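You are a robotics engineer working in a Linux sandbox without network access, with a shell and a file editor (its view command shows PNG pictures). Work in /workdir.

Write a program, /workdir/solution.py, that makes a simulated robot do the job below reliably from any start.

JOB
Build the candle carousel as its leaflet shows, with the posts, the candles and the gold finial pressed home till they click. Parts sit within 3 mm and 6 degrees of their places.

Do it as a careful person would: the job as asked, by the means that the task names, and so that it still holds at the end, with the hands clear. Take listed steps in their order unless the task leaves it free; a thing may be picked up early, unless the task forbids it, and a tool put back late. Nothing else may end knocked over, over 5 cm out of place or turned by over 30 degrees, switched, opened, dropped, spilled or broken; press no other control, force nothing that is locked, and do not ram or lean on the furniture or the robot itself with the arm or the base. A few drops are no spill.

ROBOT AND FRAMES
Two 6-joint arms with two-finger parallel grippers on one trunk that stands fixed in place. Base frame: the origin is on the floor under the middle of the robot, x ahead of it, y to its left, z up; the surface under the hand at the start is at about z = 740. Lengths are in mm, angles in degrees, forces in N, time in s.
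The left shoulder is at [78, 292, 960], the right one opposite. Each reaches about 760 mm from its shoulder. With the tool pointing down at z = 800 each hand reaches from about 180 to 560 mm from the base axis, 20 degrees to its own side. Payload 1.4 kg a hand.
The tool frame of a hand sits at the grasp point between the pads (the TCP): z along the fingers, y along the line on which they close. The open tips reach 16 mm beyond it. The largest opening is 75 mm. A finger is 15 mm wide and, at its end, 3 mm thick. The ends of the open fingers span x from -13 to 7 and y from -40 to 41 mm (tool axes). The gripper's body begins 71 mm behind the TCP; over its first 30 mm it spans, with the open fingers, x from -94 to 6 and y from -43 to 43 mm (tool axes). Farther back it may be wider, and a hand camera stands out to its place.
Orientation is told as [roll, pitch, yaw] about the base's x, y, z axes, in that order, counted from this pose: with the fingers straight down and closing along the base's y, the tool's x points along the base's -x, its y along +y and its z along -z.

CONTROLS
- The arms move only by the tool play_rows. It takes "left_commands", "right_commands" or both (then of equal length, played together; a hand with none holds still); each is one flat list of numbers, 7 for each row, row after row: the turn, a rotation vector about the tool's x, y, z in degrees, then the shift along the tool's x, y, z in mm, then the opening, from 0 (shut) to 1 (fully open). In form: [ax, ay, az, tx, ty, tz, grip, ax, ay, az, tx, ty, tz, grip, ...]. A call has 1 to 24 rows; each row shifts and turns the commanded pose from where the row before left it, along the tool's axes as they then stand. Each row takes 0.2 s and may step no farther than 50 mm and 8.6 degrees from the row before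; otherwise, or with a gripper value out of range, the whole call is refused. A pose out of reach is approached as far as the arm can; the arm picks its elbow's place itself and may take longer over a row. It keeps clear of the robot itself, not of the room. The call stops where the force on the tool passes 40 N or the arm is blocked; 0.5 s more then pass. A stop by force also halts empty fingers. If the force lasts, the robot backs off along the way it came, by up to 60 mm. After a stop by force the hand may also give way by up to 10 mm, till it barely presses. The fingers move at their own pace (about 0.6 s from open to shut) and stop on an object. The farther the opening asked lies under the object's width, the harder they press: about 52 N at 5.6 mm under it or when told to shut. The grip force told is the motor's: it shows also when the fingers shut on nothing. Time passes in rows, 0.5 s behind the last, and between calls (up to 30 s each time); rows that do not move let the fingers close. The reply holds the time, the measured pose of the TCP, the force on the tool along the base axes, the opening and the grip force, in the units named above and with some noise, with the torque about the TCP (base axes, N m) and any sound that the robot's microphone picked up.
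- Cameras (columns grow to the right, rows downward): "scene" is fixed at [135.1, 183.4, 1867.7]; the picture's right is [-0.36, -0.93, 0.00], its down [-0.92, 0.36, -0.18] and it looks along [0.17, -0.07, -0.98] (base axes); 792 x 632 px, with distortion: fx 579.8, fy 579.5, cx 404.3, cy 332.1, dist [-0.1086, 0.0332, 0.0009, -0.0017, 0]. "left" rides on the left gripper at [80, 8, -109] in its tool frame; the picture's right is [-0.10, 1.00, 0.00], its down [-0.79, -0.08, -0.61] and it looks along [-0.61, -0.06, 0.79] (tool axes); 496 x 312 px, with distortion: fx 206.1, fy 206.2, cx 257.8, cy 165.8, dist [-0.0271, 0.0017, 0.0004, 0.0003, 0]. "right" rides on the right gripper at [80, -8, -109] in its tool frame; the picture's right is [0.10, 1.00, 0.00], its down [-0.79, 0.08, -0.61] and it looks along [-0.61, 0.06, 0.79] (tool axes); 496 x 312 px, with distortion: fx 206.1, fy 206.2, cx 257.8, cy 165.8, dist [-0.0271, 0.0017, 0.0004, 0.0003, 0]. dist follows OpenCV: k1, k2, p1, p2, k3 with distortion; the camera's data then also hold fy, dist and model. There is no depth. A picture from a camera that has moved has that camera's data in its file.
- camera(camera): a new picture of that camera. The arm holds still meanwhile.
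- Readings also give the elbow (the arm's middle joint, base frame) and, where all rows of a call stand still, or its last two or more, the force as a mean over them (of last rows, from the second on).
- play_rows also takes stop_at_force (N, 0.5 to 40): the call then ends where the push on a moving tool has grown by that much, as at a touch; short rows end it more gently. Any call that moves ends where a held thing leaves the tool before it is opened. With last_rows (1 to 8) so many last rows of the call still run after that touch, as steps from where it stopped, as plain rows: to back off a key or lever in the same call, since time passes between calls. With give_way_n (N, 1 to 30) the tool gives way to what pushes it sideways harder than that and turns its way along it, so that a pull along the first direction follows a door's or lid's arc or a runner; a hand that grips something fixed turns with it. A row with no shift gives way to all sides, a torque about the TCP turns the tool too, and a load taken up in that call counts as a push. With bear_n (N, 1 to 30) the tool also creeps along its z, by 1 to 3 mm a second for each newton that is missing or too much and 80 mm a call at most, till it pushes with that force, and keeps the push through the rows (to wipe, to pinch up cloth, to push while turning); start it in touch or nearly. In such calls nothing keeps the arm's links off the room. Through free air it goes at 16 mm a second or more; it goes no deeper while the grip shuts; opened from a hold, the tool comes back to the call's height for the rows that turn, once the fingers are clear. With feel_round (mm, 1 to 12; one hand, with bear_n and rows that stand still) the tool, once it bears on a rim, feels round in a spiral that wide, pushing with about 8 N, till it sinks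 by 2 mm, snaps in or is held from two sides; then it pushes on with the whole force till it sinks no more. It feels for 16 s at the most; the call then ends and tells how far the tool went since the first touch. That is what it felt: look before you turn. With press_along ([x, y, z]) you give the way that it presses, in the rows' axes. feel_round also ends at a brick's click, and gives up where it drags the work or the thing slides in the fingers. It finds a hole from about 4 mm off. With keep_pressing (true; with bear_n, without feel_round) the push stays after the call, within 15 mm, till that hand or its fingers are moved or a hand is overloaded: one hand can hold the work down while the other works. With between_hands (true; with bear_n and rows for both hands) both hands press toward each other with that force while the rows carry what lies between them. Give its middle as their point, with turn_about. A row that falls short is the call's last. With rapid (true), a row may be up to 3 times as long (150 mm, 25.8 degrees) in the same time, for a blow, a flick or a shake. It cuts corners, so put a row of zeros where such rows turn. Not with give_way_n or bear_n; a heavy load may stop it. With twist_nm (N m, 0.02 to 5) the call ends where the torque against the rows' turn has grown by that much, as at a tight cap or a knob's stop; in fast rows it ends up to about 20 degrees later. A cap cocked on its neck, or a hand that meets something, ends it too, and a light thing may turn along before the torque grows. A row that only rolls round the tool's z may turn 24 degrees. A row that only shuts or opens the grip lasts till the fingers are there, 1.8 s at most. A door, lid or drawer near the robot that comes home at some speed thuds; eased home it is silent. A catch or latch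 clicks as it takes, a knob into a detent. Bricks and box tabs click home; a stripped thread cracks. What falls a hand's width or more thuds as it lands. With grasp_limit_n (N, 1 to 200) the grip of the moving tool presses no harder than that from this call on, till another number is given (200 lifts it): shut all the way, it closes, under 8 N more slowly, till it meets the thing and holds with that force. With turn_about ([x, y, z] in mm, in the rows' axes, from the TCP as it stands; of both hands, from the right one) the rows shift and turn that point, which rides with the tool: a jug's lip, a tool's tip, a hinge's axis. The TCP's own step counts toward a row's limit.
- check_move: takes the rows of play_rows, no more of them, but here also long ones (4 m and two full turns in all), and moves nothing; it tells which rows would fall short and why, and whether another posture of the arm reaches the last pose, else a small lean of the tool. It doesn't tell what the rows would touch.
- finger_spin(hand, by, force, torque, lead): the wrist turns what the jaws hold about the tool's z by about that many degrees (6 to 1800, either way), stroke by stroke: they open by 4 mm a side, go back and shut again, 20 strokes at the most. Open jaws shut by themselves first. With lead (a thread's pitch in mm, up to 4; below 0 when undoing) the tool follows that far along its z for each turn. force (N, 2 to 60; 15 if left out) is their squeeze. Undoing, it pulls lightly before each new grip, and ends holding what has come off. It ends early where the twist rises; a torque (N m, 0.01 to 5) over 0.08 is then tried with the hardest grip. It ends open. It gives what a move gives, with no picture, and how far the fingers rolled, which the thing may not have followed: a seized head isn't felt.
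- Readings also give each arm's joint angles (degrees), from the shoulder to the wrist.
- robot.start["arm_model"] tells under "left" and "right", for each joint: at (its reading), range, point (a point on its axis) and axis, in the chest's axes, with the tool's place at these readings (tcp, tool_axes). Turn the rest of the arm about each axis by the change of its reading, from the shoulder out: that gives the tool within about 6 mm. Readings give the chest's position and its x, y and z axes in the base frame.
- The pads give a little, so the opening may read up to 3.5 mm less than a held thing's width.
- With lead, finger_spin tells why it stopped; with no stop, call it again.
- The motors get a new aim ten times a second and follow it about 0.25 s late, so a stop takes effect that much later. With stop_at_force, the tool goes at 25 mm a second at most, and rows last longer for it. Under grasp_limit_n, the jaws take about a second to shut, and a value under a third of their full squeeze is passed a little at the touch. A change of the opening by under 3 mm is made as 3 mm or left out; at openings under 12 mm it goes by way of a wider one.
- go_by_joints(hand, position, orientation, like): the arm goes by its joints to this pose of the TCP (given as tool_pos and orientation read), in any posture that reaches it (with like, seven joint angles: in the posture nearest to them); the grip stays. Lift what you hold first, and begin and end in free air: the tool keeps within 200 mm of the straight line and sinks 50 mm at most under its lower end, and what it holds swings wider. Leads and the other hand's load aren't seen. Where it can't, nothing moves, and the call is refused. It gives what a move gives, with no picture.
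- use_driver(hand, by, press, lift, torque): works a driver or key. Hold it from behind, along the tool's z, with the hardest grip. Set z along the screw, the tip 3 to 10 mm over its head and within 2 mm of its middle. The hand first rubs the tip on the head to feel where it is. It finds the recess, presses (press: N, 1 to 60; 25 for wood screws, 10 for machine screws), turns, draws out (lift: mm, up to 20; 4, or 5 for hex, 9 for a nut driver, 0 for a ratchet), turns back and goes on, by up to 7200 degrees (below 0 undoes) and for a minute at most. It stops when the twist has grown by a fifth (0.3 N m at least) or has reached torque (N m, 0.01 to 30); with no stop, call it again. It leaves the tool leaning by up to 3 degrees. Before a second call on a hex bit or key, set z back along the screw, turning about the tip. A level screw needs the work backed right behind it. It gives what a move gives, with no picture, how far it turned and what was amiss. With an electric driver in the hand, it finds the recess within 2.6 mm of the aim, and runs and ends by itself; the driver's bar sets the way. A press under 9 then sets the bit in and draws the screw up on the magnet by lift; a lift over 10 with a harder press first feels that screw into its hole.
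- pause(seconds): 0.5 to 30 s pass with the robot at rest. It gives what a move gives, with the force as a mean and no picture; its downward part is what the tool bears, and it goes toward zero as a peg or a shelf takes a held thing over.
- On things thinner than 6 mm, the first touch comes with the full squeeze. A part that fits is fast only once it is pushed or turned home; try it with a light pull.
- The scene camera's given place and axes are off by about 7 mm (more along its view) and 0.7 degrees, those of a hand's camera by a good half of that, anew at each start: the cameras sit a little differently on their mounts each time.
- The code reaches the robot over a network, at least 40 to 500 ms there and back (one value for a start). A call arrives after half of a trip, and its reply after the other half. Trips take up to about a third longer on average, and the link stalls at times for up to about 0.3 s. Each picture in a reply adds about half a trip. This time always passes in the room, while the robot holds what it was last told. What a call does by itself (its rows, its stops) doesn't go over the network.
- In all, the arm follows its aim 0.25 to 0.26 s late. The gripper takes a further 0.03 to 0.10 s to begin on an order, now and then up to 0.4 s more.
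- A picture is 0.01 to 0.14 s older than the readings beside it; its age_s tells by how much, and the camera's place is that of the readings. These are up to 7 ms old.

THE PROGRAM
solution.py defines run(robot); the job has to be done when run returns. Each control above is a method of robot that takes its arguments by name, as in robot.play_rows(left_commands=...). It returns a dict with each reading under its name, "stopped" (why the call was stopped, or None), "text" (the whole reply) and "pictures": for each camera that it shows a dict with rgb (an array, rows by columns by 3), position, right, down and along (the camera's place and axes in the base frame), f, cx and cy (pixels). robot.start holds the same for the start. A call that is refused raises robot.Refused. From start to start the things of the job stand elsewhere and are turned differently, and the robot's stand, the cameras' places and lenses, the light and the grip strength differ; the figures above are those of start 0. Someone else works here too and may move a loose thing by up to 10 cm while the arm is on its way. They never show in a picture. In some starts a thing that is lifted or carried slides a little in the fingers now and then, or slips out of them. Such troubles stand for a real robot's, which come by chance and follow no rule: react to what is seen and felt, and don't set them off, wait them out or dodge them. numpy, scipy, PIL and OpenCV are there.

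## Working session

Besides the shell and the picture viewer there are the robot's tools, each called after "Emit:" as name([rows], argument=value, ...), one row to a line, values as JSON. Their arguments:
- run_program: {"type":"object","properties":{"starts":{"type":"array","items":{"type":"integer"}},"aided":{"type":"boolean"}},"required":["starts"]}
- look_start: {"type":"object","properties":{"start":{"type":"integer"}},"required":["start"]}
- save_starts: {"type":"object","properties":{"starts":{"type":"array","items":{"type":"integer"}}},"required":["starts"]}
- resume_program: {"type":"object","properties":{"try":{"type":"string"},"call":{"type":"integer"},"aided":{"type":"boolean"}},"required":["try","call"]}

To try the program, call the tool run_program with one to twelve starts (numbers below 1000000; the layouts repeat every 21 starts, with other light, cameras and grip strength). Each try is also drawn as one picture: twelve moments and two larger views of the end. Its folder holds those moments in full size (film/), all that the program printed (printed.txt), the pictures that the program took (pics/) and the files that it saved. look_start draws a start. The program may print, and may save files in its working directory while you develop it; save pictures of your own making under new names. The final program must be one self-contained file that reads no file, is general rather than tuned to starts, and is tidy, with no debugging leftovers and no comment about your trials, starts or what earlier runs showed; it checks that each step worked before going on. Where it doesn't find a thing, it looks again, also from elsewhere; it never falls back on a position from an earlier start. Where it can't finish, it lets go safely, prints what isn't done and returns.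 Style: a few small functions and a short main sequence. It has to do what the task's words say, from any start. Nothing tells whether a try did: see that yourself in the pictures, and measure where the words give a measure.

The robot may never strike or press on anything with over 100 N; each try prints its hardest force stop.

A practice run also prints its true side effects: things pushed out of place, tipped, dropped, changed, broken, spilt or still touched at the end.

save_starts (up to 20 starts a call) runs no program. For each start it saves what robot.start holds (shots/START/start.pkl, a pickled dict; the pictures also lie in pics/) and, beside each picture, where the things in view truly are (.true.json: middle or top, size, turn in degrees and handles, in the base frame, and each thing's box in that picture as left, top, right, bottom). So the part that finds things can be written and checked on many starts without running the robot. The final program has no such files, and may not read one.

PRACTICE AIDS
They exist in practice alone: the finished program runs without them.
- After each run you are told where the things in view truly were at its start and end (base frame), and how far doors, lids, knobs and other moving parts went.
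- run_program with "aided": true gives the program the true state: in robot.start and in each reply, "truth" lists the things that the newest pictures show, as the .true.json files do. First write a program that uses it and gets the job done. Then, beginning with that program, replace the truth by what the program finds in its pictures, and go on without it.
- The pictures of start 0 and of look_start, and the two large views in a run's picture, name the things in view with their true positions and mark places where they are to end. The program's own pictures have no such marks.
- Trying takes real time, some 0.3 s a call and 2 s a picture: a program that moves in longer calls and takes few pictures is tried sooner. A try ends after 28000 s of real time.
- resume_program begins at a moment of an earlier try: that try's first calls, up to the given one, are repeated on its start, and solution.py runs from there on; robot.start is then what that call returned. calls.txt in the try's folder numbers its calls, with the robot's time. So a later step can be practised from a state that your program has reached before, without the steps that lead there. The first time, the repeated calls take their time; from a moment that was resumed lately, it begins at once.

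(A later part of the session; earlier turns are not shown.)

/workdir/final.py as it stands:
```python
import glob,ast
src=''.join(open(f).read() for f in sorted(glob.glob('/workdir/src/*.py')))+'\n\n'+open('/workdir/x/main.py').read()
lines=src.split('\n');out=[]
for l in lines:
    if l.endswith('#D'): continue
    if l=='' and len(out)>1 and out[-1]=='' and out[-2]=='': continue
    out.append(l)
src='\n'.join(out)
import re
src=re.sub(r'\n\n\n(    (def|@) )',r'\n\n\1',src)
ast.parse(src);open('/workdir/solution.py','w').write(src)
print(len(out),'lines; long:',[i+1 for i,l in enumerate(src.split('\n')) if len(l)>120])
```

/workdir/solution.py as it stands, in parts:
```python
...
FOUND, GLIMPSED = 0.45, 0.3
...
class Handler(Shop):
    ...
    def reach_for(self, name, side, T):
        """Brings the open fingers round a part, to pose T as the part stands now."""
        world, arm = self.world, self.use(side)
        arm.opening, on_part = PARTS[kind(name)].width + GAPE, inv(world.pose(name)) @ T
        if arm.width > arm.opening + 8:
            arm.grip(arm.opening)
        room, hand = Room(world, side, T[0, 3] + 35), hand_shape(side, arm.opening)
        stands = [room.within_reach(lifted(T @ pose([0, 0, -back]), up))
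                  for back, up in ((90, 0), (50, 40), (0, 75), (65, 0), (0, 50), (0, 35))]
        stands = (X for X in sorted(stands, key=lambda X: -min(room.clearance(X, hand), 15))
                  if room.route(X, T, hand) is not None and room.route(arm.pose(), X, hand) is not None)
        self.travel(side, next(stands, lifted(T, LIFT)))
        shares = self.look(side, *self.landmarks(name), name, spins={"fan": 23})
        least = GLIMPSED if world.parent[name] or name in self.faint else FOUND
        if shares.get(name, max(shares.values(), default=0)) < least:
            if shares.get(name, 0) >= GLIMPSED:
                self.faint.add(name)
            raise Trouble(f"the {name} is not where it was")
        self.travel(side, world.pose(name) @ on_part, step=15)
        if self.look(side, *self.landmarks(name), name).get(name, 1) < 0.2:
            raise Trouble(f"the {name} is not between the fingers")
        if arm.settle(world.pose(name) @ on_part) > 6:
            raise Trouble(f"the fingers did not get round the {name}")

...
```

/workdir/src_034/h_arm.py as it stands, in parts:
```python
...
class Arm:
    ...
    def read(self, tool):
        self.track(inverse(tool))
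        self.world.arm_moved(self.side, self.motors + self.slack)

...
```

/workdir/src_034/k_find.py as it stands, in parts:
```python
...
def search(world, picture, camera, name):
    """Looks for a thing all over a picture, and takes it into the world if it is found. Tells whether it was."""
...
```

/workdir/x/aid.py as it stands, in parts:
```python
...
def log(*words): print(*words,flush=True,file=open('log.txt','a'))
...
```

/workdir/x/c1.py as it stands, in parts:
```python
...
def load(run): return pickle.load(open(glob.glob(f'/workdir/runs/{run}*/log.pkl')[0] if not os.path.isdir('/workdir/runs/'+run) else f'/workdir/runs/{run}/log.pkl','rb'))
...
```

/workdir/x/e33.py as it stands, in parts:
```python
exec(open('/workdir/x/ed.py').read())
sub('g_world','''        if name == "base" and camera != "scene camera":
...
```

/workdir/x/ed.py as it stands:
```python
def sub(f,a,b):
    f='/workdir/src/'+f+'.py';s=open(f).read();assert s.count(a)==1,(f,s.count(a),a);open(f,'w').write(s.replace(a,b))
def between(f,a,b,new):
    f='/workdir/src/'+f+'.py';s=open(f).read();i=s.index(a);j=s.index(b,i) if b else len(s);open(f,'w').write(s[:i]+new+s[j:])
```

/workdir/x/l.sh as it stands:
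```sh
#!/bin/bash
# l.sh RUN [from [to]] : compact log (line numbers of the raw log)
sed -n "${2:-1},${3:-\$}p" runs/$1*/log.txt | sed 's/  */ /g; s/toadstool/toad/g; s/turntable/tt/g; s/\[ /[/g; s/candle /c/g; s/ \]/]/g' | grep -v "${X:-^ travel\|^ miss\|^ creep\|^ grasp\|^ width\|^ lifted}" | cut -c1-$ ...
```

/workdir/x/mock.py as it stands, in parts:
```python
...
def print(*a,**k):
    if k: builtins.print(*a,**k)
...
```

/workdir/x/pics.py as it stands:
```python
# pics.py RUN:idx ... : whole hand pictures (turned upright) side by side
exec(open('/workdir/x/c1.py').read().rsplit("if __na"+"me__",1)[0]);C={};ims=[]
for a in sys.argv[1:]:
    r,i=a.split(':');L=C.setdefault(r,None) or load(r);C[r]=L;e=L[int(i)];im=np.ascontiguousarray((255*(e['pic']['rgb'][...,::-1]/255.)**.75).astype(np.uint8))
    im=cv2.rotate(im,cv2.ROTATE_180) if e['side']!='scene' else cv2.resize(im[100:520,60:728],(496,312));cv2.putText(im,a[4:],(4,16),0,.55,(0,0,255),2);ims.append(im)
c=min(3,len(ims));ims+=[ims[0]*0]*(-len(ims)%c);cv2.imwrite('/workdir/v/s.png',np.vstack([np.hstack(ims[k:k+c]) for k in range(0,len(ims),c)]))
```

```bash
cd /workdir; cat x/c1.py | head -30; for s in 245 242 246; do echo == $s; n=$(grep -n "TROUBLE" runs/034_start$s/log.txt | head -1 | cut -d: -f1); X='^ miss\|^ creep' W=150 x/l.sh 034_start$s $((n-9)) $((n+14)); done
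```

```text
# c1.py RUN name first last : believed minus true place of things in the logged looks, in the frame of the viewing direction
exec(open('/workdir/x/dev.py').read())
NAMES={'carousel base':'base','carousel turntable':'turntable','wooden fir tree':'tree','wooden toadstool':'toadstool','green bridge':'bridge','carousel fan wheel':'fan','turned post':'post','red carousel candle':'candle','gold finial':'finial','drilled storage block':'block'}
MID=dict(base=28.3,turntable=89.3,tree=31.5,toadstool=23.3,bridge=6.8,fan=12,post=73,candle=33,finial=17,block=11.4)
def load(run): return pickle.load(open(glob.glob(f'/workdir/runs/{run}*/log.pkl')[0] if not os.path.isdir('/workdir/runs/'+run) else f'/workdir/runs/{run}/log.pkl','rb'))
def true_of(e,n):
    p=carry(e['poses'][n],[0,0,MID[kind(n)]]);T=e['truth'];T=T['things'] if isinstance(T,dict) else T
    c=[t for t in T or () if NAMES.get(t['name'])==kind(n)]
    if not c: return None,None
    t=min(c,key=lambda t:np.linalg.norm(t['centre']-p));return p-t['centre'],t
if __name__=='__main__':
    L=load(sys.argv[1]);names=[a.replace('_',' ') for a in sys.argv[2].split(',')]
    for i in range(int(sys.argv[3]),int(sys.argv[4])+1):
        e=L[i];a=e['cam'][:3,2];R=rz(np.arctan2(a[1],a[0]));out=[]
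        for n in names:
            if n in e['poses']:
                d,t=true_of(e,n)
                if t: out.append(f"{n[:4]} {np.round(d@R,1)} {t['centre']} y{t['yaw']:.0f} t{t.get('tilt',0):.0f}")
        print(i,' | '.join(out))
== 245
 look 96 bridge 0.73 2.2/0.4
 travel left 2 err [-1.27 0.41 6.33] t 733.7 
 look 97 bridge 0.23 0.0/0.0
 grasp err [0.35 0.07 -6.79]
 grasp err [1.08 -0.11 -6.23]
 grasp err [2.86 -0.27 -4.11]
 grasp err [2.58 -0.14 -3.6]
 ASTRAY stopped in row 1 (left hand): the force on the tool passed its limit at 58 N (the readings are from after the stop); the commanded pose is now
 width 0.0 0.1 
TROUBLE the fingers did not close on the bridge 
 survey left 98 base 0.62, block 0.97, fan 0.57, bridge 0.06, tt 0.89, post 1 0.96, c1 0.93, c2 0.94, toad 1 0.79, toad 2 0.65, tree 0.85
 search bridge 0.21 None [206.87 149.92 746.42]
 search bridge 0.21 None [206.87 149.92 746.42]
 survey scene 99 base 0.85, block 0.84, fan 0.84, tt 0.58, post 1 0.39, post 2 0.53, c1 0.67, c2 0.54, c3 0.41, c4 0.65, toad 1 0.77, tree 0.96
 search bridge 0.64 None [226.2 78.03 746.72]
 survey scene 100 base 0.84, block 0.83, fan 0.85, bridge 0.89, tt 0.58, post 1 0.39, post 2 0.53, c1 0.76, c2 0.54, c3 0.41, c4 0.65, toad 1 0.77, tr
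bridge 84 right 46 t 749.4
 travel left 1 err [-1.65 1.83 -3.18] t 763.5 
 travel right 1 err [-5.81 -1.12 -2.6] t 773.4 
 look 101 bridge 1.00 2.2/0.3
 ASTRAY None right hand out of reach, approached as far as the arm can: row 12 (row 12: the arm would meet the robot's body; short by 4.0 mm and 0.0 d
 travel right 1 err [-5.41 -8.3 5.96] t 777.5 right hand out of reach, approached as far as the arm can: row 12 (row 12: the arm would meet the robot'
 look 102 bridge 0.99 0.9/0.2
 grasp err [3.83 7.5 -7.1]
== 242
 width 26.6 50.9 
 lifted 26.6 askew 0 
 spin of fan -0 0.62 next 0.13
 look 113 fan 0.78 2.1/2.1
 in hand [-1.49 -0.05 1.42 -3.42 0.28 -3.93]
 try fan (-0.5, 0) 72
 !! stopped in row 9 (right hand): the held thing left the tool; the commanded pose is now the measured one
 ASTRAY stopped in row 9 (right hand): the held thing left the tool; the commanded pose is now the measured one stopped in row 9 (right hand): the hel
 travel right 3 err [-60. -212.49 -101.99] t 874.5 stopped in row 9 (right hand): the held thing left the tool; the commanded pose is now the measured
TROUBLE the right hand did not arrive 
SLIPPED fan [393.62 -153.47 896.16] 
 survey right 114 base 0.88, block 0.92, tt 0.86, bridge 0.95, post 1 0.83, post 2 0.93, c1 0.90, c2 1.00, c3 0.97, c4 0.95, toad 1 0.80, toad 2 0.82,
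 search fan 0.75 None [388.35 -155.14 751.73]
 survey scene 115 base 0.87, block 0.90, fan 1.00, finial 0.91, tt 0.62, bridge 0.95, c1 0.84, c2 0.71, c3 0.58, c4 0.76, toad 2 0.80, tree 0.83
 survey scene 116 base 0.88, block 0.89, fan 1.00, finial 0.94, tt 0.62, bridge 0.95, c1 0.84, c2 0.64, c3 0.58, c4 0.86, toad 2 0.76, tree 0.80
fan 89 left 44 t 882.5
 travel right 1 err [-0.34 -1.47 -2.46] t 896.2 
 travel left 2 err [-4.32 0.09 -3.7] t 909.7 
 spin of fan -0 0.72 next 0.07
 look 117 fan 0.85 1.6/0.2
 travel left 1 err [-2.58 0.76 -3.22] t 914.3 
 look 118 fan 0.82 1.9/0.1
 grasp err [4.23 0.64 3.7]
 grasp err [-0.47 0.3 -0.07]
== 246
 look 101 bridge 0.82 0.5/0.0
 travel right 1 err [-1.01 -0.95 -1.82] t 751.9 
 look 102 bridge 0.94 1.6/0.3
 grasp err [1.1 0.89 -0.36]
 width 26.9 58.1 
 !! stopped in row 12 (right hand): the held thing left the tool; the commanded pose is now the measured one
 ASTRAY stopped in row 12 (right hand): the held thing left the tool; the commanded pose is now the measured one stopped in row 12 (right hand): the h
 lifted 0.0 askew 0 
SLIPPED bridge [309.49 99.76 819.2] 
TROUBLE the bridge is lost 
 survey right 103 base 0.86, finial 0.55, tt 0.83, post 2 0.95, c2 1.00, c4 0.96, toad 1 0.68, toad 2 0.71, tree 0.89
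 search bridge 0.80 None [306.64 105.33 746.59]
 survey scene 104 base 0.79, block 0.99, fan 0.95, bridge 0.98, finial 0.79, tt 0.53, post 1 0.59, post 2 0.61, c1 0.80, c2 0.68, c3 0.67, c4 0.75, to
 survey scene 105 base 0.80, block 0.98, fan 0.94, bridge 0.98, finial 0.79, tt 0.55, post 1 0.60, post 2 0.63, c1 0.79, c2 0.62, c3 0.67, c4 0.75, to
bridge 90 right 46 t 764.6
 travel right 1 err [0.28 -0.5 -1.73] t 771.6 
 look 106 bridge 0.91 1.5/0.0
 travel right 1 err [-0.86 -1.8 -1.58] t 776.4 
 look 107 bridge 0.92 1.4/0.5
 grasp err [0.68 1.79 -0.48]
 width 26.9 58.0 
 lifted 26.9 askew 0 
 look 108 bridge 0.93 0.6/0.6
 in hand [-0.08 0.13 0.61 -0.05 -0.11 0.17]
```

```bash
cd /workdir && python3 x/pics.py 034_start245:96 034_start245:97 034_start245:98; python3 x/c1.py 034_start245 bridge 95 100; python3 - <<'E'
import glob,re,collections,numpy as np
S=collections.defaultdict(list)
for f in sorted(glob.glob('/workdir/runs/02[3-9]*/log.txt')+glob.glob('/workdir/runs/03*/log.txt')):
    L=open(f).read().split('\n');cur=None;looks=[]
    for i,l in enumerate(L):
        m=re.match(r'(turntable|toadstool \d|tree|post \d|candle \d|bridge|fan|finial) (\d+|regrip|-\d+) ',l)
        if m: cur=m.group(1);looks=[]
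        if l.strip().startswith('look') and cur:
            m=re.search(re.escape(cur)+r' (\d\.\d\d) ',l);looks.append(float(m.group(1)) if m else None)
        if l.strip().startswith('width') and cur and len(looks)>=2 and looks[1] is not None:
            w=float(l.split()[1]);ok='did not close' not in L[i+1]
            S[cur.split()[0]].append((looks[1],looks[0],ok,f.split('/')[3]));cur=None
for k,v in S.items():
    v.sort(key=lambda x:x[0]);print(k,len(v),[x for x in v if x[0]<0.45][:9],'bad',[x for x in v if not x[2]])
E
python3 - <<'E'
import pickle
for s,n in ((244,'wooden toadstool'),(247,'red carousel candle')):
    L=pickle.load(open(f'/workdir/runs/034_start{s}/log.pkl','rb'))
    for e in L[-2:]:
        T=e['truth'];T=T['things'] if isinstance(T,dict) else T
        print(s,e['side'],[(t['centre'],t.get('tilt')) for t in T if t['name']==n])
E
```

```text
95 brid [ 4.3 -9.5 -0.3] [246.0, 160.0, 747.0] y-84 t0
96 brid [ 2.4 10.1 -0.2] [246.0, 160.0, 747.0] y-84 t0
97 brid [-60.7  36.4  -0.2] [222.0, 96.0, 747.0] y-83 t0
98 
99 brid [ 3.7 -7.3 -0.2] [218.0, 79.0, 747.0] y-75 t0
100 brid [ 3.6 -7.2 -0.3] [218.0, 79.0, 747.0] y-75 t0
turntable 77 [(0.42, 0.46, True, '023_start43')] bad []
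toadstool 154 [(0.0, 0.83, True, '030_start224'), (0.4, 0.5, True, '024_start212')] bad []
tree 76 [] bad []
post 159 [] bad []
candle 321 [] bad []
bridge 79 [(0.0, 0.98, True, '032_start239'), (0.23, 0.73, False, '034_start245'), (0.38, 0.5, True, '029_start100'), (0.41, 0.32, True, '034_start247')] bad [(0.23, 0.73, False, '034_start245'), (0.68, 0.73, False, '027_start215'), (0.71, 0.81, False, '027_start215')]
fan 76 [] bad []
finial 154 [(0.0, 0.91, True, '030_start221'), (0.32, 0.7, True, '034_start236'), (0.43, 0.48, True, '030_start223')] bad []
244 right [([522.0, 38.0, 797.0], 0), ([495.0, -12.0, 797.0], 0)]
244 scene [([522.0, 38.0, 797.0], 0), ([495.0, -12.0, 797.0], 0)]
247 right [([598.0, 11.0, 793.0], 0), ([442.0, 78.0, 793.0], 0), ([482.0, -31.0, 793.0], 0), ([559.0, 120.0, 793.0], 0)]
247 scene [([598.0, 11.0, 793.0], 0), ([442.0, 78.0, 793.0], 0), ([482.0, -31.0, 793.0], 0), ([559.0, 120.0, 793.0], 0)]
```

View /workdir/v/s.png

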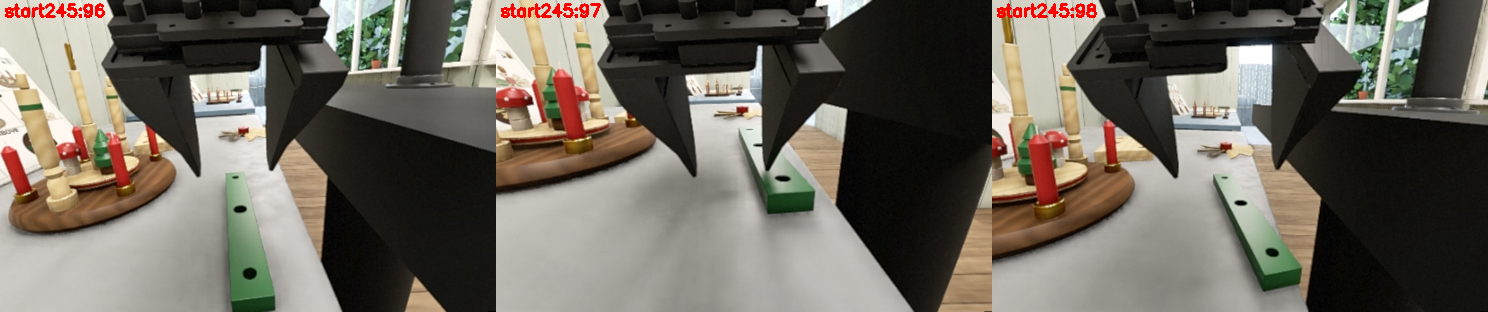

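```bash
cd /workdir && cat > /tmp/e4.py <<'E'
exec(open('/workdir/x/ed.py').read())
sub('m_work','.get(name, 1) < 0.2:','.get(name, 1) < GLIMPSED:')
E
python3 /tmp/e4.py && python3 final.py && python3 x/lint.py && cp solution.py final_035.py && cp -r src src_035; grep -n -i "truth\|open(\|pickle\|log(\|#D\|start [0-9]" solution.py | head; sed -n 1,30p solution.py; tail -12 solution.py
```

```text
2354 lines; long: []
unused top []
attrs never read set()
206 functions; longest [(47, 'search'), (39, 'route'), (36, 'fit_outline'), (30, 'borders'), (27, 'cast'), (26, '__init__'), (25, '__init__'), (24, 'spin_turntable')]
"""Builds the candle carousel in the order of its leaflet.

Every part has a shape model whose outline is fitted to the pictures. One filter keeps the poses of the parts, of the
cameras and of the arms. A part is taken, lined up over its seat with the hand's camera, lowered in and, where it has
to click, pressed till the click is heard. After a mishap the robot looks round and goes on from what it sees.
"""
from collections import Counter, namedtuple
from contextlib import suppress
from functools import cached_property, lru_cache
from itertools import chain, product

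import cv2
import numpy as np
from scipy.ndimage import gaussian_filter, gaussian_filter1d, maximum_filter
from scipy.sparse.csgraph import dijkstra
from scipy.spatial import ConvexHull, cKDTree

TABLE = 740.0
UP = np.array([0.0, 0.0, 1.0])
DEG = np.pi / 180


# ---------------------------------------------------------------- poses

def turn(vector):
    return cv2.Rodrigues(np.array(vector, float))[0]


def turn_of(R):
    sine = np.array([R[2, 1] - R[1, 2], R[0, 2] - R[2, 0], R[1, 0] - R[0, 1]]) / 2
                    self.back_off(side)
                    self.park(side)


def run(robot):
    builder = Builder(robot)
    builder.build()
    builder.review()
    builder.build()
    builder.clear_hands()
    left = [name for names, _, _ in builder.open_steps() for name in names]
    print(f"Not done: {', '.join(left)}." if left else "The carousel is built.")
```

Emit:
run_program(starts=[112,113,114,115,116,117,118,119,120,121,122,123])

```text
start 112: the program ran to its end; ended at 1013 s after 483 calls; force stops 0; side effects: none; picture: runs/035_start112/film.png
truly, at the start (base frame, mm): carousel base middle [483.0, 99.0, 768.0], turned -96.0 degrees; carousel turntable middle [451.0, 312.0, 829.0], turned 166.0 degrees; wooden fir tree middle [313.0, 406.0, 771.0], turned -97.0 degrees; wooden toadstool middle [416.0, 431.0, 763.0], turned 121.0 degrees; wooden toadstool middle [593.0, 378.0, 763.0], turned -158.0 degrees; green bridge middle [299.0, 229.0, 747.0], turned 103.0 degrees; carousel fan wheel middle [357.0, -118.0, 752.0], turned 76.0 degrees; turned post middle [585.0, -159.0, 818.0], turned -95.0 degrees; turned post middle [580.0, -219.0, 818.0], turned -95.0 degrees; red carousel candle middle [531.0, -94.0, 778.0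], turned -95.0 degrees; red carousel candle middle [526.0, -154.0, 778.0], turned -95.0 degrees; red carousel candle middle [520.0, -214.0, 778.0], turned -95.0 degrees; red carousel candle middle [591.0, -100.0, 778.0], turned -95.0 degrees; gold finial middle [630.0, 273.0, 751.0], turned -157.0 degrees; drilled storage block middle [556.0, -157.0, 751.0], turned -95.0 degrees
truly, at the end (base frame, mm): carousel base middle [464.0, 87.0, 768.0], turned -97.0 degrees; carousel turntable middle [464.0, 87.0, 855.0], turned 79.0 degrees; wooden fir tree middle [443.0, 62.0, 805.0], turned -67.0 degrees; wooden toadstool middle [497.0, 80.0, 797.0], turned -68.0 degrees; wooden toadstool middle [453.0, 118.0, 797.0], turned 114.0 degrees; green bridge middle [465.0, 86.0, 897.0], turned 83.0 degrees; carousel fan wheel middle [464.0, 87.0, 923.0], turned 73.0 degrees; turned post middle [455.0, 9.0, 833.0], turned -85.0 degrees; turned post middle [473.0, 164.0, 833.0], turned -75.0 degrees; red carousel candle middle [532.0, 138.0, 793.0], turned -156.0 degrees; red carousel candle middle [409.0, 152.0, 793.0], turned -74.0 degrees; red carousel candle middle [519.0, 22.0, 793.0], turned -24.0 degrees; red carousel candle middle [396.0, 36.0, 793.0], turned -55.0 degrees; gold finial middle [464.0, 87.0, 953.0], turned -120.0 degrees
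The carousel is built.

start 113: the program ran to its end; ended at 1051 s after 547 calls; force stops 0; side effects: none; picture: runs/035_start113/film.png
truly, at the start (base frame, mm): carousel base middle [499.0, 221.0, 768.0], turned -82.0 degrees; carousel turntable middle [538.0, 420.0, 829.0], turned 12.0 degrees; wooden fir tree middle [420.0, 427.0, 771.0], turned 120.0 degrees; wooden toadstool middle [344.0, 188.0, 763.0], turned 28.0 degrees; wooden toadstool middle [431.0, 526.0, 763.0], turned 151.0 degrees; green bridge middle [307.0, 52.0, 747.0], turned 0.0 degrees; carousel fan wheel middle [315.0, -88.0, 752.0], turned -121.0 degrees; turned post middle [546.0, -44.0, 818.0], turned -105.0 degrees; turned post middle [530.0, -102.0, 818.0], turned -105.0 degrees; red carousel candle middle [504.0, 29.0, 778.0], turned -105.0 degrees; red carousel candle middle [488.0, -28.0, 778.0], turned -105.0 degrees; red carousel candle middle [473.0, -86.0, 778.0], turned -105.0 degrees; red carousel candle middle [562.0, 14.0, 778.0], turned -105.0 degrees; gold finial middle [278.0, 382.0, 751.0], turned 92.0 degrees; drilled storage block middle [517.0, -36.0, 751.0], turned -105.0 degrees
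truly, at the end (base frame, mm): carousel base middle [496.0, 219.0, 768.0], turned -68.0 degrees; carousel turntable middle [496.0, 219.0, 855.0], turned 143.0 degrees; wooden fir tree middle [464.0, 223.0, 805.0], turned 91.0 degrees; wooden toadstool middle [516.0, 246.0, 797.0], turned -171.0 degrees; wooden toadstool middle [508.0, 189.0, 797.0], turned -107.0 degrees; green bridge middle [497.0, 219.0, 897.0], turned -68.0 degrees; carousel fan wheel middle [495.0, 219.0, 923.0], turned -87.0 degrees; turned post middle [525.0, 147.0, 833.0], turned -75.0 degrees; turned post middle [466.0, 291.0, 833.0], turned -65.0 degrees; red carousel candle middle [531.0, 296.0, 793.0], turned -95.0 degrees; red carousel candle middle [575.0, 189.0, 793.0], turned -136.0 degrees; red carousel candle middle [460.0, 142.0, 793.0], turned -87.0 degrees; red carousel candle middle [416.0, 250.0, 793.0], turned -66.0 degrees; gold finial middle [496.0, 219.0, 953.0], turned 174.0 degrees
the turntable is not between the fingers
the turntable slipped out of the fingers
the turntable is lost
the left hand did not arrive
the bridge slipped out of the fingers
The carousel is built.

start 114: the program ran to its end; ended at 760 s after 411 calls; force stops 0; side effects: none; picture: runs/035_start114/film.png
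truly, at the start (base frame, mm): carousel base middle [465.0, -50.0, 768.0], turned -90.0 degrees; carousel turntable middle [516.0, 185.0, 829.0], turned -74.0 degrees; wooden fir tree middle [275.0, 241.0, 771.0], turned 94.0 degrees; wooden toadstool middle [427.0, 355.0, 763.0], turned 43.0 degrees; wooden toadstool middle [339.0, 207.0, 763.0], turned 156.0 degrees; green bridge middle [298.0, 61.0, 747.0], turned -72.0 degrees; carousel fan wheel middle [353.0, -292.0, 752.0], turned 139.0 degrees; turned post middle [611.0, -289.0, 818.0], turned -89.0 degrees; turned post middle [612.0, -349.0, 818.0], turned -89.0 degrees; red carousel candle middle [551.0, -230.0, 778.0], turned -89.0 degrees; red carousel candle middle [551.0, -290.0, 778.0], turned -89.0 degrees; red carousel candle middle [552.0, -350.0, 778.0], turned -89.0 degrees; red carousel candle middle [611.0, -229.0, 778.0], turned -89.0 degrees; gold finial middle [402.0, 175.0, 751.0], turned -99.0 degrees
truly, at the end (base frame, mm): carousel base middle [465.0, -50.0, 768.0], turned -90.0 degrees; carousel turntable middle [465.0, -50.0, 855.0], turned -92.0 degrees; wooden fir tree middle [481.0, -79.0, 805.0], turned 114.0 degrees; wooden toadstool middle [433.0, -48.0, 797.0], turned 117.0 degrees; green bridge middle [466.0, -50.0, 897.0], turned -90.0 degrees; carousel fan wheel middle [465.0, -50.0, 923.0], turned 152.0 degrees; turned post middle [465.0, 28.0, 833.0], turned -80.0 degrees; turned post middle [465.0, -128.0, 833.0], turned -59.0 degrees; red carousel candle middle [527.0, -108.0, 793.0], turned -108.0 degrees; red carousel candle middle [403.0, 8.0, 793.0], turned -49.0 degrees; red carousel candle middle [403.0, -108.0, 793.0], turned -41.0 degrees; gold finial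 middle [465.0, -50.0, 953.0], turned 150.0 degrees
The carousel is built.

start 115: the program ran to its end; ended at 1116 s after 496 calls; force stops 0; side effects: none; picture: runs/035_start115/film.png
truly, at the start (base frame, mm): carousel base middle [489.0, 42.0, 768.0], turned -104.0 degrees; carousel turntable middle [549.0, 316.0, 829.0], turned -85.0 degrees; wooden fir tree middle [276.0, 287.0, 771.0], turned -102.0 degrees; wooden toadstool middle [441.0, 286.0, 763.0], turned -62.0 degrees; wooden toadstool middle [416.0, 223.0, 763.0], turned -4.0 degrees; green bridge middle [290.0, 150.0, 747.0], turned -65.0 degrees; carousel fan wheel middle [441.0, -206.0, 752.0], turned -167.0 degrees; turned post middle [629.0, -200.0, 818.0], turned -93.0 degrees; turned post middle [626.0, -260.0, 818.0], turned -93.0 degrees; red carousel candle middle [573.0, -137.0, 778.0], turned -93.0 degrees; red carousel candle middle [569.0, -197.0, 778.0], turned -93.0 degrees; red carousel candle middle [566.0, -257.0, 778.0], turned -93.0 degrees; red carousel candle middle [633.0, -140.0, 778.0], turned -93.0 degrees; gold finial middle [577.0, 216.0, 751.0], turned 51.0 degrees
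truly, at the end (base frame, mm): carousel base middle [471.0, 46.0, 768.0], turned -104.0 degrees; carousel turntable middle [471.0, 46.0, 855.0], turned -101.0 degrees; wooden fir tree middle [483.0, 15.0, 805.0], turned -101.0 degrees; wooden toadstool middle [492.0, 71.0, 797.0], turned -162.0 degrees; wooden toadstool middle [439.0, 53.0, 797.0], turned -22.0 degrees; green bridge middle [472.0, 46.0, 897.0], turned -104.0 degrees; carousel fan wheel middle [471.0, 46.0, 923.0], turned -145.0 degrees; turned post middle [489.0, 122.0, 833.0], turned -91.0 degrees; turned post middle [453.0, -30.0, 833.0], turned -60.0 degrees; red carousel candle middle [425.0, 117.0, 793.0], turned -34.0 degrees; red carousel candle middle [518.0, -25.0, 793.0], turned -24.0 degrees; red carousel candle middle [545.0, 88.0, 793.0], turned -24.0 degrees; red carousel candle middle [397.0, 4.0, 793.0], turned -53.0 degrees; gold finial middle [471.0, 46.0, 953.0], turned -175.0 degrees
The carousel is built.

start 116: the program ran to its end; ended at 1012 s after 443 calls; force stops 0; side effects: none; picture: runs/035_start116/film.png
truly, at the start (base frame, mm): carousel base middle [463.0, 62.0, 768.0], turned -92.0 degrees; carousel turntable middle [492.0, 313.0, 829.0], turned 118.0 degrees; wooden fir tree middle [352.0, 299.0, 771.0], turned 165.0 degrees; wooden toadstool middle [312.0, 372.0, 763.0], turned 176.0 degrees; wooden toadstool middle [264.0, 213.0, 763.0], turned -38.0 degrees; green bridge middle [306.0, 70.0, 747.0], turned -92.0 degrees; carousel fan wheel middle [352.0, -227.0, 752.0], turned -2.0 degrees; turned post middle [597.0, -191.0, 818.0], turned -120.0 degrees; turned post middle [567.0, -243.0, 818.0], turned -120.0 degrees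; red carousel candle middle [576.0, -109.0, 778.0], turned -120.0 degrees; red carousel candle middle [545.0, -161.0, 778.0], turned -120.0 degrees; red carousel candle middle [515.0, -212.0, 778.0], turned -120.0 degrees; red carousel candle middle [627.0, -139.0, 778.0], turned -120.0 degrees; gold finial middle [366.0, 243.0, 751.0], turned 60.0 degrees
truly, at the end (base frame, mm): carousel base middle [463.0, 62.0, 768.0], turned -92.0 degrees; carousel turntable middle [463.0, 62.0, 855.0], turned -51.0 degrees; wooden fir tree middle [437.0, 42.0, 805.0], turned 135.0 degrees; wooden toadstool middle [493.0, 50.0, 797.0], turned -84.0 degrees; wooden toadstool middle [458.0, 95.0, 797.0], turned 162.0 degrees; green bridge middle [463.0, 62.0, 897.0], turned -92.0 degrees; carousel fan wheel middle [463.0, 62.0, 923.0], turned 36.0 degrees; turned post middle [460.0, -16.0, 833.0], turned -101.0 degrees; turned post middle [465.0, 140.0, 833.0], turned -110.0 degrees; red carousel candle middle [403.0, 122.0, 793.0], turned -101.0 degrees; red carousel candle middle [527.0, 118.0, 793.0], turned -179.0 degrees; red carousel candle middle [522.0, 2.0, 793.0], turned -42.0 degrees; red carousel candle middle [399.0, 6.0, 793.0], turned -131.0 degrees; gold finial middle [463.0, 62.0, 953.0], turned 167.0 degrees
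The carousel is built.

start 117: the program ran to its end; ended at 1050 s after 453 calls; force stops 0; side effects: none; picture: runs/035_start117/film.png
truly, at the start (base frame, mm): carousel base middle [459.0, 135.0, 768.0], turned -83.0 degrees; carousel turntable middle [555.0, 373.0, 829.0], turned 95.0 degrees; wooden fir tree middle [279.0, 330.0, 771.0], turned -99.0 degrees; wooden toadstool middle [401.0, 459.0, 763.0], turned 164.0 degrees; wooden toadstool middle [343.0, 474.0, 763.0], turned 66.0 degrees; green bridge middle [265.0, 152.0, 747.0], turned -60.0 degrees; carousel fan wheel middle [347.0, -111.0, 752.0], turned -8.0 degrees; turned post middle [592.0, -107.0, 818.0], turned -88.0 degrees; turned post middle [594.0, -167.0, 818.0], turned -88.0 degrees; red carousel candle middle [530.0, -49.0, 778.0], turned -88.0 degrees; red carousel candle middle [532.0, -109.0, 778.0], turned -88.0 degrees; red carousel candle middle [534.0, -169.0, 778.0], turned -88.0 degrees; red carousel candle middle [590.0, -47.0, 778.0], turned -88.0 degrees; gold finial middle [372.0, 298.0, 751.0], turned 80.0 degrees; carousel leaflet middle [745.0, 150.0, 873.0], turned -87.0 degrees
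truly, at the end (base frame, mm): carousel base middle [459.0, 135.0, 768.0], turned -83.0 degrees; carousel turntable middle [460.0, 136.0, 855.0], turned -42.0 degrees; wooden fir tree middle [438.0, 112.0, 805.0], turned -119.0 degrees; wooden toadstool middle [492.0, 128.0, 797.0], turned -21.0 degrees; wooden toadstool middle [449.0, 167.0, 797.0], turned -42.0 degrees; green bridge middle [460.0, 136.0, 897.0], turned -83.0 degrees; carousel fan wheel middle [460.0, 135.0, 923.0], turned 32.0 degrees; turned post middle [449.0, 213.0, 833.0], turned -65.0 degrees; turned post middle [469.0, 58.0, 833.0], turned -66.0 degrees; red carousel candle middle [528.0, 86.0, 793.0], turned -138.0 degrees; red carousel candle middle [513.0, 201.0, 793.0], turned -139.0 degrees; red carousel candle middle [405.0, 70.0, 793.0], turned -29.0 degrees; red carousel candle middle [390.0, 185.0, 793.0], turned -78.0 degrees; gold finial middle [460.0, 136.0, 953.0], turned 146.0 degrees
The carousel is built.

start 118: the program ran to its end; ended at 847 s after 425 calls; force stops 0; side effects: none; picture: runs/035_start118/film.png
truly, at the start (base frame, mm): carousel base middle [495.0, 21.0, 768.0], turned -72.0 degrees; carousel turntable middle [516.0, 248.0, 829.0], turned -100.0 degrees; wooden fir tree middle [281.0, -99.0, 771.0], turned -54.0 degrees; wooden toadstool middle [332.0, 265.0, 763.0], turned -87.0 degrees; wooden toadstool middle [502.0, 396.0, 763.0], turned 176.0 degrees; green bridge middle [307.0, 51.0, 747.0], turned 91.0 degrees; carousel fan wheel middle [349.0, -264.0, 752.0], turned 166.0 degrees; turned post middle [574.0, -252.0, 818.0], turned -98.0 degrees; turned post middle [567.0, -311.0, 818.0], turned -98.0 degrees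; red carousel candle middle [523.0, -184.0, 778.0], turned -98.0 degrees; red carousel candle middle [515.0, -244.0, 778.0], turned -98.0 degrees; red carousel candle middle [507.0, -303.0, 778.0], turned -98.0 degrees; red carousel candle middle [582.0, -192.0, 778.0], turned -98.0 degrees; gold finial middle [321.0, 200.0, 751.0], turned 142.0 degrees; drilled storage block middle [545.0, -248.0, 751.0], turned -98.0 degrees
truly, at the end (base frame, mm): carousel base middle [495.0, 21.0, 768.0], turned -72.0 degrees; carousel turntable middle [495.0, 22.0, 855.0], turned -122.0 degrees; wooden fir tree middle [525.0, 37.0, 805.0], turned -94.0 degrees; wooden toadstool middle [494.0, -11.0, 797.0], turned -90.0 degrees; wooden toadstool middle [467.0, 39.0, 797.0], turned 133.0 degrees; green bridge middle [496.0, 21.0, 897.0], turned 108.0 degrees; carousel fan wheel middle [494.0, 22.0, 923.0], turned -153.0 degrees; turned post middle [519.0, -53.0, 833.0], turned -58.0 degrees; turned post middle [471.0, 96.0, 833.0], turned -68.0 degrees; red carousel candle middle [572.0, -15.0, 793.0], turned -148.0 degrees; red carousel candle middle [536.0, 95.0, 793.0], turned -107.0 degrees; red carousel candle middle [418.0, 57.0, 793.0], turned -39.0 degrees; red carousel candle middle [453.0, -53.0, 793.0], turned -96.0 degrees; gold finial middle [495.0, 22.0, 953.0], turned -173.0 degrees
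The carousel is built.

start 119: the program ran to its end; ended at 961 s after 458 calls; force stops 0; side effects: none; picture: runs/035_start119/film.png
truly, at the start (base frame, mm): carousel base middle [456.0, 72.0, 768.0], turned 95.0 degrees; carousel turntable middle [502.0, 338.0, 829.0], turned 92.0 degrees; wooden fir tree middle [476.0, 451.0, 771.0], turned 98.0 degrees; wooden toadstool middle [266.0, 297.0, 763.0], turned 92.0 degrees; wooden toadstool middle [349.0, 260.0, 763.0], turned 128.0 degrees; green bridge middle [246.0, 160.0, 747.0], turned -84.0 degrees; carousel fan wheel middle [243.0, -207.0, 752.0], turned 19.0 degrees; turned post middle [497.0, -169.0, 818.0], turned -70.0 degrees; turned post middle [518.0, -225.0, 818.0], turned -70.0 degrees; red carousel candle middle [420.0, -134.0, 778.0], turned -70.0 degrees; red carousel candle middle [441.0, -190.0, 778.0], turned -70.0 degrees; red carousel candle middle [462.0, -246.0, 778.0], turned -70.0 degrees; red carousel candle middle [477.0, -113.0, 778.0], turned -70.0 degrees; gold finial middle [273.0, 348.0, 751.0], turned -108.0 degrees; drilled storage block middle [469.0, -180.0, 751.0], turned -70.0 degrees
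truly, at the end (base frame, mm): carousel base middle [456.0, 73.0, 768.0], turned 95.0 degrees; carousel turntable middle [456.0, 72.0, 855.0], turned -121.0 degrees; wooden fir tree middle [428.0, 89.0, 805.0], turned 47.0 degrees; wooden toadstool middle [485.0, 88.0, 797.0], turned -119.0 degrees; wooden toadstool middle [455.0, 39.0, 797.0], turned -73.0 degrees; green bridge middle [456.0, 72.0, 897.0], turned -85.0 degrees; carousel fan wheel middle [456.0, 72.0, 923.0], turned 73.0 degrees; turned post middle [449.0, 150.0, 833.0], turned -41.0 degrees; turned post middle [462.0, -5.0, 833.0], turned -51.0 degrees; red carousel candle middle [522.0, 20.0, 793.0], turned -111.0 degrees; red carousel candle middle [399.0, 10.0, 793.0], turned -9.0 degrees; red carousel candle middle [389.0, 125.0, 793.0], turned -49.0 degrees; gold finial middle [456.0, 72.0, 953.0], turned 151.0 degrees
the bridge slipped out of the fingers
the bridge is lost
The carousel is built.

start 120: the program ran to its end; ended at 924 s after 474 calls; force stops 0; side effects: none; picture: runs/035_start120/film.png
truly, at the start (base frame, mm): carousel base middle [530.0, 78.0, 768.0], turned -101.0 degrees; carousel turntable middle [475.0, 316.0, 829.0], turned 86.0 degrees; wooden fir tree middle [301.0, 323.0, 771.0], turned 51.0 degrees; wooden toadstool middle [472.0, 466.0, 763.0], turned 161.0 degrees; wooden toadstool middle [336.0, 249.0, 763.0], turned -119.0 degrees; green bridge middle [318.0, 99.0, 747.0], turned 77.0 degrees; carousel fan wheel middle [364.0, -225.0, 752.0], turned -40.0 degrees; turned post middle [598.0, -190.0, 818.0], turned -106.0 degrees; turned post middle [580.0, -247.0, 818.0], turned -106.0 degrees; red carousel candle middle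 [557.0, -115.0, 778.0], turned -106.0 degrees; red carousel candle middle [540.0, -173.0, 778.0], turned -106.0 degrees; red carousel candle middle [523.0, -230.0, 778.0], turned -106.0 degrees; red carousel candle middle [615.0, -132.0, 778.0], turned -106.0 degrees; gold finial middle [390.0, 299.0, 751.0], turned 95.0 degrees; drilled storage block middle [569.0, -181.0, 751.0], turned -106.0 degrees
truly, at the end (base frame, mm): carousel base middle [503.0, 78.0, 768.0], turned -101.0 degrees; carousel turntable middle [503.0, 78.0, 855.0], turned -45.0 degrees; wooden fir tree middle [480.0, 55.0, 805.0], turned 24.0 degrees; wooden toadstool middle [535.0, 69.0, 797.0], turned -29.0 degrees; wooden toadstool middle [495.0, 109.0, 797.0], turned 100.0 degrees; green bridge middle [504.0, 78.0, 897.0], turned 79.0 degrees; carousel fan wheel middle [503.0, 77.0, 923.0], turned 21.0 degrees; turned post middle [488.0, 1.0, 833.0], turned -107.0 degrees; turned post middle [518.0, 155.0, 833.0], turned -86.0 degrees; red carousel candle middle [575.0, 123.0, 793.0], turned -168.0 degrees; red carousel candle middle [453.0, 147.0, 793.0], turned -98.0 degrees; red carousel candle middle [553.0, 9.0, 793.0], turned -52.0 degrees; red carousel candle middle [431.0, 33.0, 793.0], turned -67.0 degrees; gold finial middle [503.0, 78.0, 953.0], turned 149.0 degrees
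The carousel is built.

start 121: the program ran to its end; ended at 1040 s after 528 calls; force stops 0; side effects: none; picture: runs/035_start121/film.png
truly, at the start (base frame, mm): carousel base middle [540.0, 27.0, 768.0], turned 96.0 degrees; carousel turntable middle [490.0, 220.0, 829.0], turned 96.0 degrees; wooden fir tree middle [351.0, 268.0, 771.0], turned 29.0 degrees; wooden toadstool middle [556.0, 340.0, 763.0], turned 58.0 degrees; wooden toadstool middle [367.0, 185.0, 763.0], turned -140.0 degrees; green bridge middle [412.0, -222.0, 747.0], turned 87.0 degrees; carousel fan wheel middle [291.0, -260.0, 752.0], turned 76.0 degrees; turned post middle [601.0, -227.0, 818.0], turned -81.0 degrees; turned post middle [611.0, -286.0, 818.0], turned -81.0 degrees; red carousel candle middle [533.0, -177.0, 778.0], turned -81.0 degrees; red carousel candle middle [542.0, -236.0, 778.0], turned -81.0 degrees; red carousel candle middle [552.0, -296.0, 778.0], turned -81.0 degrees; red carousel candle middle [592.0, -168.0, 778.0], turned -81.0 degrees; gold finial middle [277.0, 16.0, 751.0], turned 36.0 degrees; drilled storage block middle [572.0, -232.0, 751.0], turned -81.0 degrees
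truly, at the end (base frame, mm): carousel base middle [520.0, 44.0, 768.0], turned 110.0 degrees; carousel turntable middle [520.0, 44.0, 855.0], turned -51.0 degrees; wooden fir tree middle [495.0, 24.0, 805.0], turned -1.0 degrees; wooden toadstool middle [515.0, 76.0, 797.0], turned 79.0 degrees; green bridge middle [520.0, 43.0, 897.0], turned 110.0 degrees; carousel fan wheel middle [520.0, 44.0, 923.0], turned 118.0 degrees; turned post middle [493.0, 117.0, 833.0], turned -32.0 degrees; turned post middle [547.0, -29.0, 833.0], turned -48.0 degrees; red carousel candle middle [599.0, 11.0, 793.0], turned -120.0 degrees; red carousel candle middle [482.0, -32.0, 793.0], turned -81.0 degrees; red carousel candle middle [442.0, 77.0, 793.0], turned -41.0 degrees; red carousel candle middle [558.0, 120.0, 793.0], turned -123.0 degrees; gold finial middle [520.0, 44.0, 953.0], turned 139.0 degrees
the left hand did not arrive
the turntable slipped out of the fingers
the bridge is not where it was
The carousel is built.

start 122: the program ran to its end; ended at 820 s after 437 calls; force stops 0; side effects: none; picture: runs/035_start122/film.png
truly, at the start (base frame, mm): carousel base middle [560.0, -59.0, 768.0], turned 89.0 degrees; carousel turntable middle [599.0, 223.0, 829.0], turned 95.0 degrees; wooden fir tree middle [532.0, 101.0, 771.0], turned -19.0 degrees; wooden toadstool middle [397.0, -154.0, 763.0], turned 120.0 degrees; wooden toadstool middle [451.0, 101.0, 763.0], turned -71.0 degrees; green bridge middle [381.0, 9.0, 747.0], turned 101.0 degrees; carousel fan wheel middle [395.0, -314.0, 752.0], turned 132.0 degrees; turned post middle [600.0, -321.0, 818.0], turned -89.0 degrees; turned post middle [600.0, -381.0, 818.0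], turned -89.0 degrees; red carousel candle middle [539.0, -262.0, 778.0], turned -89.0 degrees; red carousel candle middle [540.0, -322.0, 778.0], turned -89.0 degrees; red carousel candle middle [540.0, -382.0, 778.0], turned -89.0 degrees; red carousel candle middle [599.0, -261.0, 778.0], turned -89.0 degrees; gold finial middle [451.0, 197.0, 751.0], turned -118.0 degrees; drilled storage block middle [570.0, -321.0, 751.0], turned -89.0 degrees
truly, at the end (base frame, mm): carousel base middle [542.0, -91.0, 768.0], turned 63.0 degrees; carousel turntable middle [542.0, -90.0, 855.0], turned -64.0 degrees; wooden fir tree middle [513.0, -104.0, 805.0], turned -39.0 degrees; wooden toadstool middle [544.0, -57.0, 797.0], turned 0.0 degrees; wooden toadstool middle [569.0, -109.0, 797.0], turned 118.0 degrees; green bridge middle [543.0, -91.0, 897.0], turned 63.0 degrees; carousel fan wheel middle [542.0, -90.0, 923.0], turned -179.0 degrees; turned post middle [507.0, -160.0, 833.0], turned -79.0 degrees; turned post middle [577.0, -21.0, 833.0], turned -70.0 degrees; red carousel candle middle [512.0, -11.0, 793.0], turned -35.0 degrees; red carousel candle middle [461.0, -115.0, 793.0], turned -39.0 degrees; red carousel candle middle [623.0, -66.0, 793.0], turned -19.0 degrees; red carousel candle middle [572.0, -170.0, 793.0], turned -41.0 degrees; gold finial middle [542.0, -90.0, 953.0], turned 158.0 degrees
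The carousel is built.

start 123: the program ran to its end; ended at 872 s after 470 calls; force stops 0; side effects: none; picture: runs/035_start123/film.png
truly, at the start (base frame, mm): carousel base middle [480.0, 42.0, 768.0], turned -88.0 degrees; carousel turntable middle [531.0, 332.0, 829.0], turned 73.0 degrees; wooden fir tree middle [303.0, 252.0, 771.0], turned -11.0 degrees; wooden toadstool middle [450.0, 191.0, 763.0], turned 15.0 degrees; wooden toadstool middle [364.0, 452.0, 763.0], turned -165.0 degrees; green bridge middle [293.0, 120.0, 747.0], turned 74.0 degrees; carousel fan wheel middle [400.0, -170.0, 752.0], turned -1.0 degrees; turned post middle [630.0, -187.0, 818.0], turned -95.0 degrees; turned post middle [625.0, -247.0, 818.0], turned -95.0 degrees; red carousel candle middle [575.0, -123.0, 778.0], turned -95.0 degrees; red carousel candle middle [570.0, -182.0, 778.0], turned -95.0 degrees; red carousel candle middle [566.0, -242.0, 778.0], turned -95.0 degrees; red carousel candle middle [635.0, -127.0, 778.0], turned -95.0 degrees; gold finial middle [368.0, 210.0, 751.0], turned -144.0 degrees
truly, at the end (base frame, mm): carousel base middle [480.0, 42.0, 768.0], turned -88.0 degrees; carousel turntable middle [479.0, 43.0, 855.0], turned 41.0 degrees; wooden fir tree middle [501.0, 18.0, 805.0], turned 20.0 degrees; wooden toadstool middle [447.0, 37.0, 797.0], turned -6.0 degrees; wooden toadstool middle [490.0, 74.0, 797.0], turned 116.0 degrees; green bridge middle [480.0, 42.0, 897.0], turned 92.0 degrees; carousel fan wheel middle [479.0, 43.0, 923.0], turned 38.0 degrees; turned post middle [482.0, -36.0, 833.0], turned -74.0 degrees; turned post middle [477.0, 120.0, 833.0], turned -75.0 degrees; red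 carousel candle middle [540.0, 102.0, 793.0], turned -171.0 degrees; red carousel candle middle [543.0, -14.0, 793.0], turned -16.0 degrees; red carousel candle middle [420.0, -18.0, 793.0], turned -33.0 degrees; red carousel candle middle [416.0, 98.0, 793.0], turned -54.0 degrees; gold finial middle [479.0, 43.0, 953.0], turned 141.0 degrees
The carousel is built.
```

```bash
cd /workdir; cmp solution.py runs/035_start114/solution.py && cmp solution.py final_035.py && echo same; for s in 114 119 121; do ls runs/035_start$s/pics/*.png | tail -4; ls runs/035_start$s/film | tail -3; done; grep -c -i snap runs/035_start1*/calls.txt; tail -3 runs/035_start114/calls.txt | cut -c1-200
```

```text
same
runs/035_start114/pics/432_right.png
runs/035_start114/pics/440_right.png
runs/035_start114/pics/444_right.png
runs/035_start114/pics/447_scene.png
09_665s.png
10_713s.png
11_760s.png
runs/035_start119/pics/482_left.png
runs/035_start119/pics/490_left.png
runs/035_start119/pics/496_right.png
runs/035_start119/pics/500_scene.png
09_806s.png
10_900s.png
11_961s.png
runs/035_start121/pics/551_left.png
runs/035_start121/pics/560_left.png
runs/035_start121/pics/566_right.png
runs/035_start121/pics/570_scene.png
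09_844s.png
10_985s.png
11_1040s.png
runs/035_start112/calls.txt:0
runs/035_start113/calls.txt:0
runs/035_start114/calls.txt:0
runs/035_start115/calls.txt:0
runs/035_start116/calls.txt:0
runs/035_start117/calls.txt:0
runs/035_start118/calls.txt:0
runs/035_start119/calls.txt:0
runs/035_start120/calls.txt:0
runs/035_start121/calls.txt:0
runs/035_start122/calls.txt:0
runs/035_start123/calls.txt:0
409 756.6 s play_rows
410 760.0 s play_rows
411 760.1 s camera
```

View /workdir/runs/035_start114/film.png

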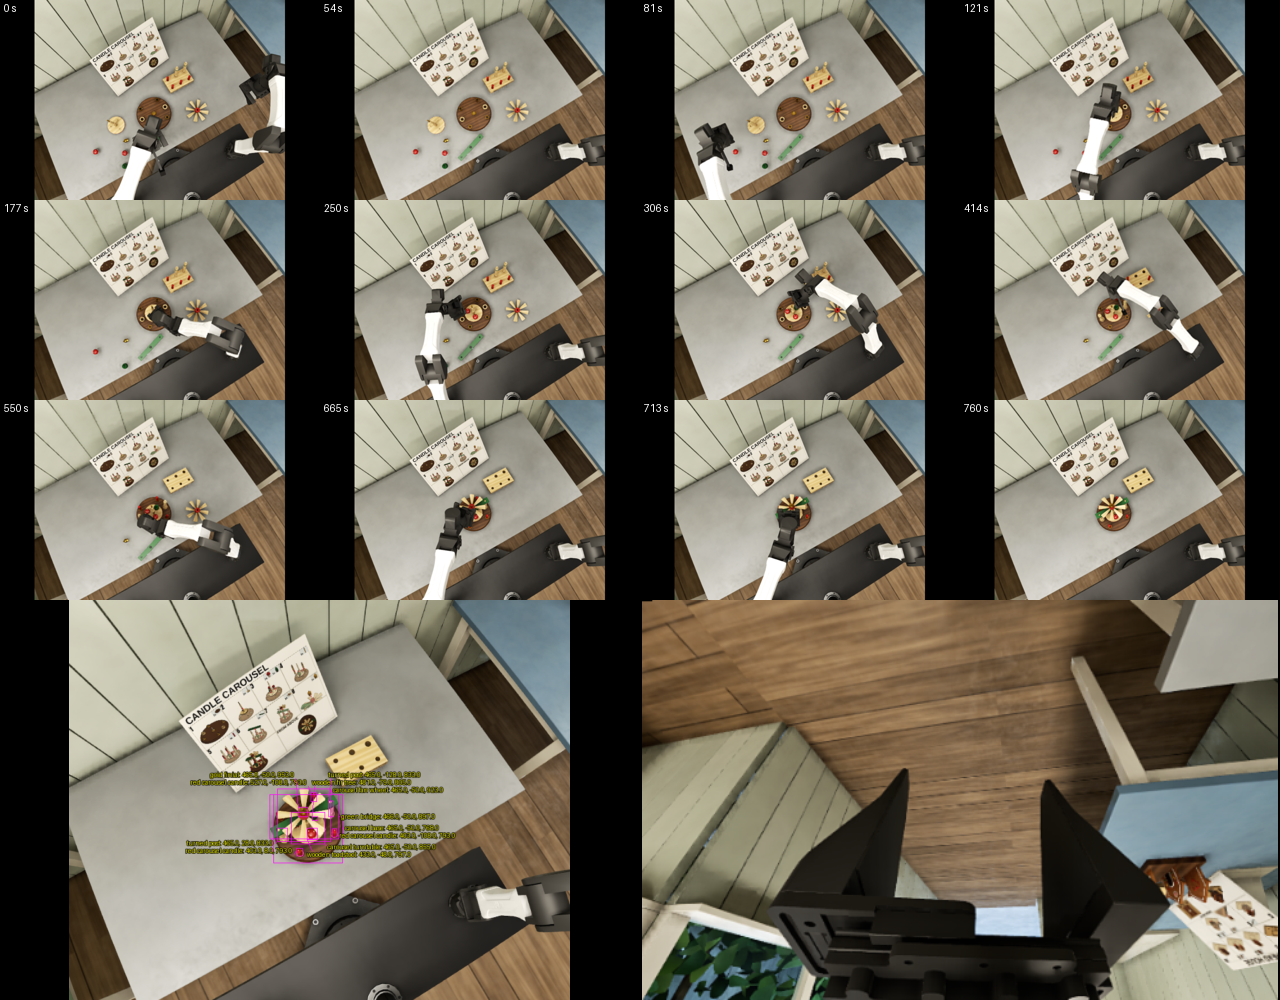

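```bash
cd /workdir && python3 - <<'E'
import cv2,numpy as np
rows=[]
for s,fs in ((114,('440_right','444_right')),(119,('490_left','496_right')),(121,('560_left','566_right'))):
    r=[]
    for f in fs:
        im=cv2.imread(f'runs/035_start{s}/pics/{f}.png')[::-1,::-1][60:,60:440]
        im=cv2.resize(im,None,fx=1.75,fy=1.75,interpolation=cv2.INTER_CUBIC);cv2.putText(im,f'{s} {f}',(5,20),0,.6,(0,0,255),2);r.append(im)
    rows.append(np.hstack(r))
cv2.imwrite('v/s.png',np.vstack(rows))
E
```

```text
(no output)
```

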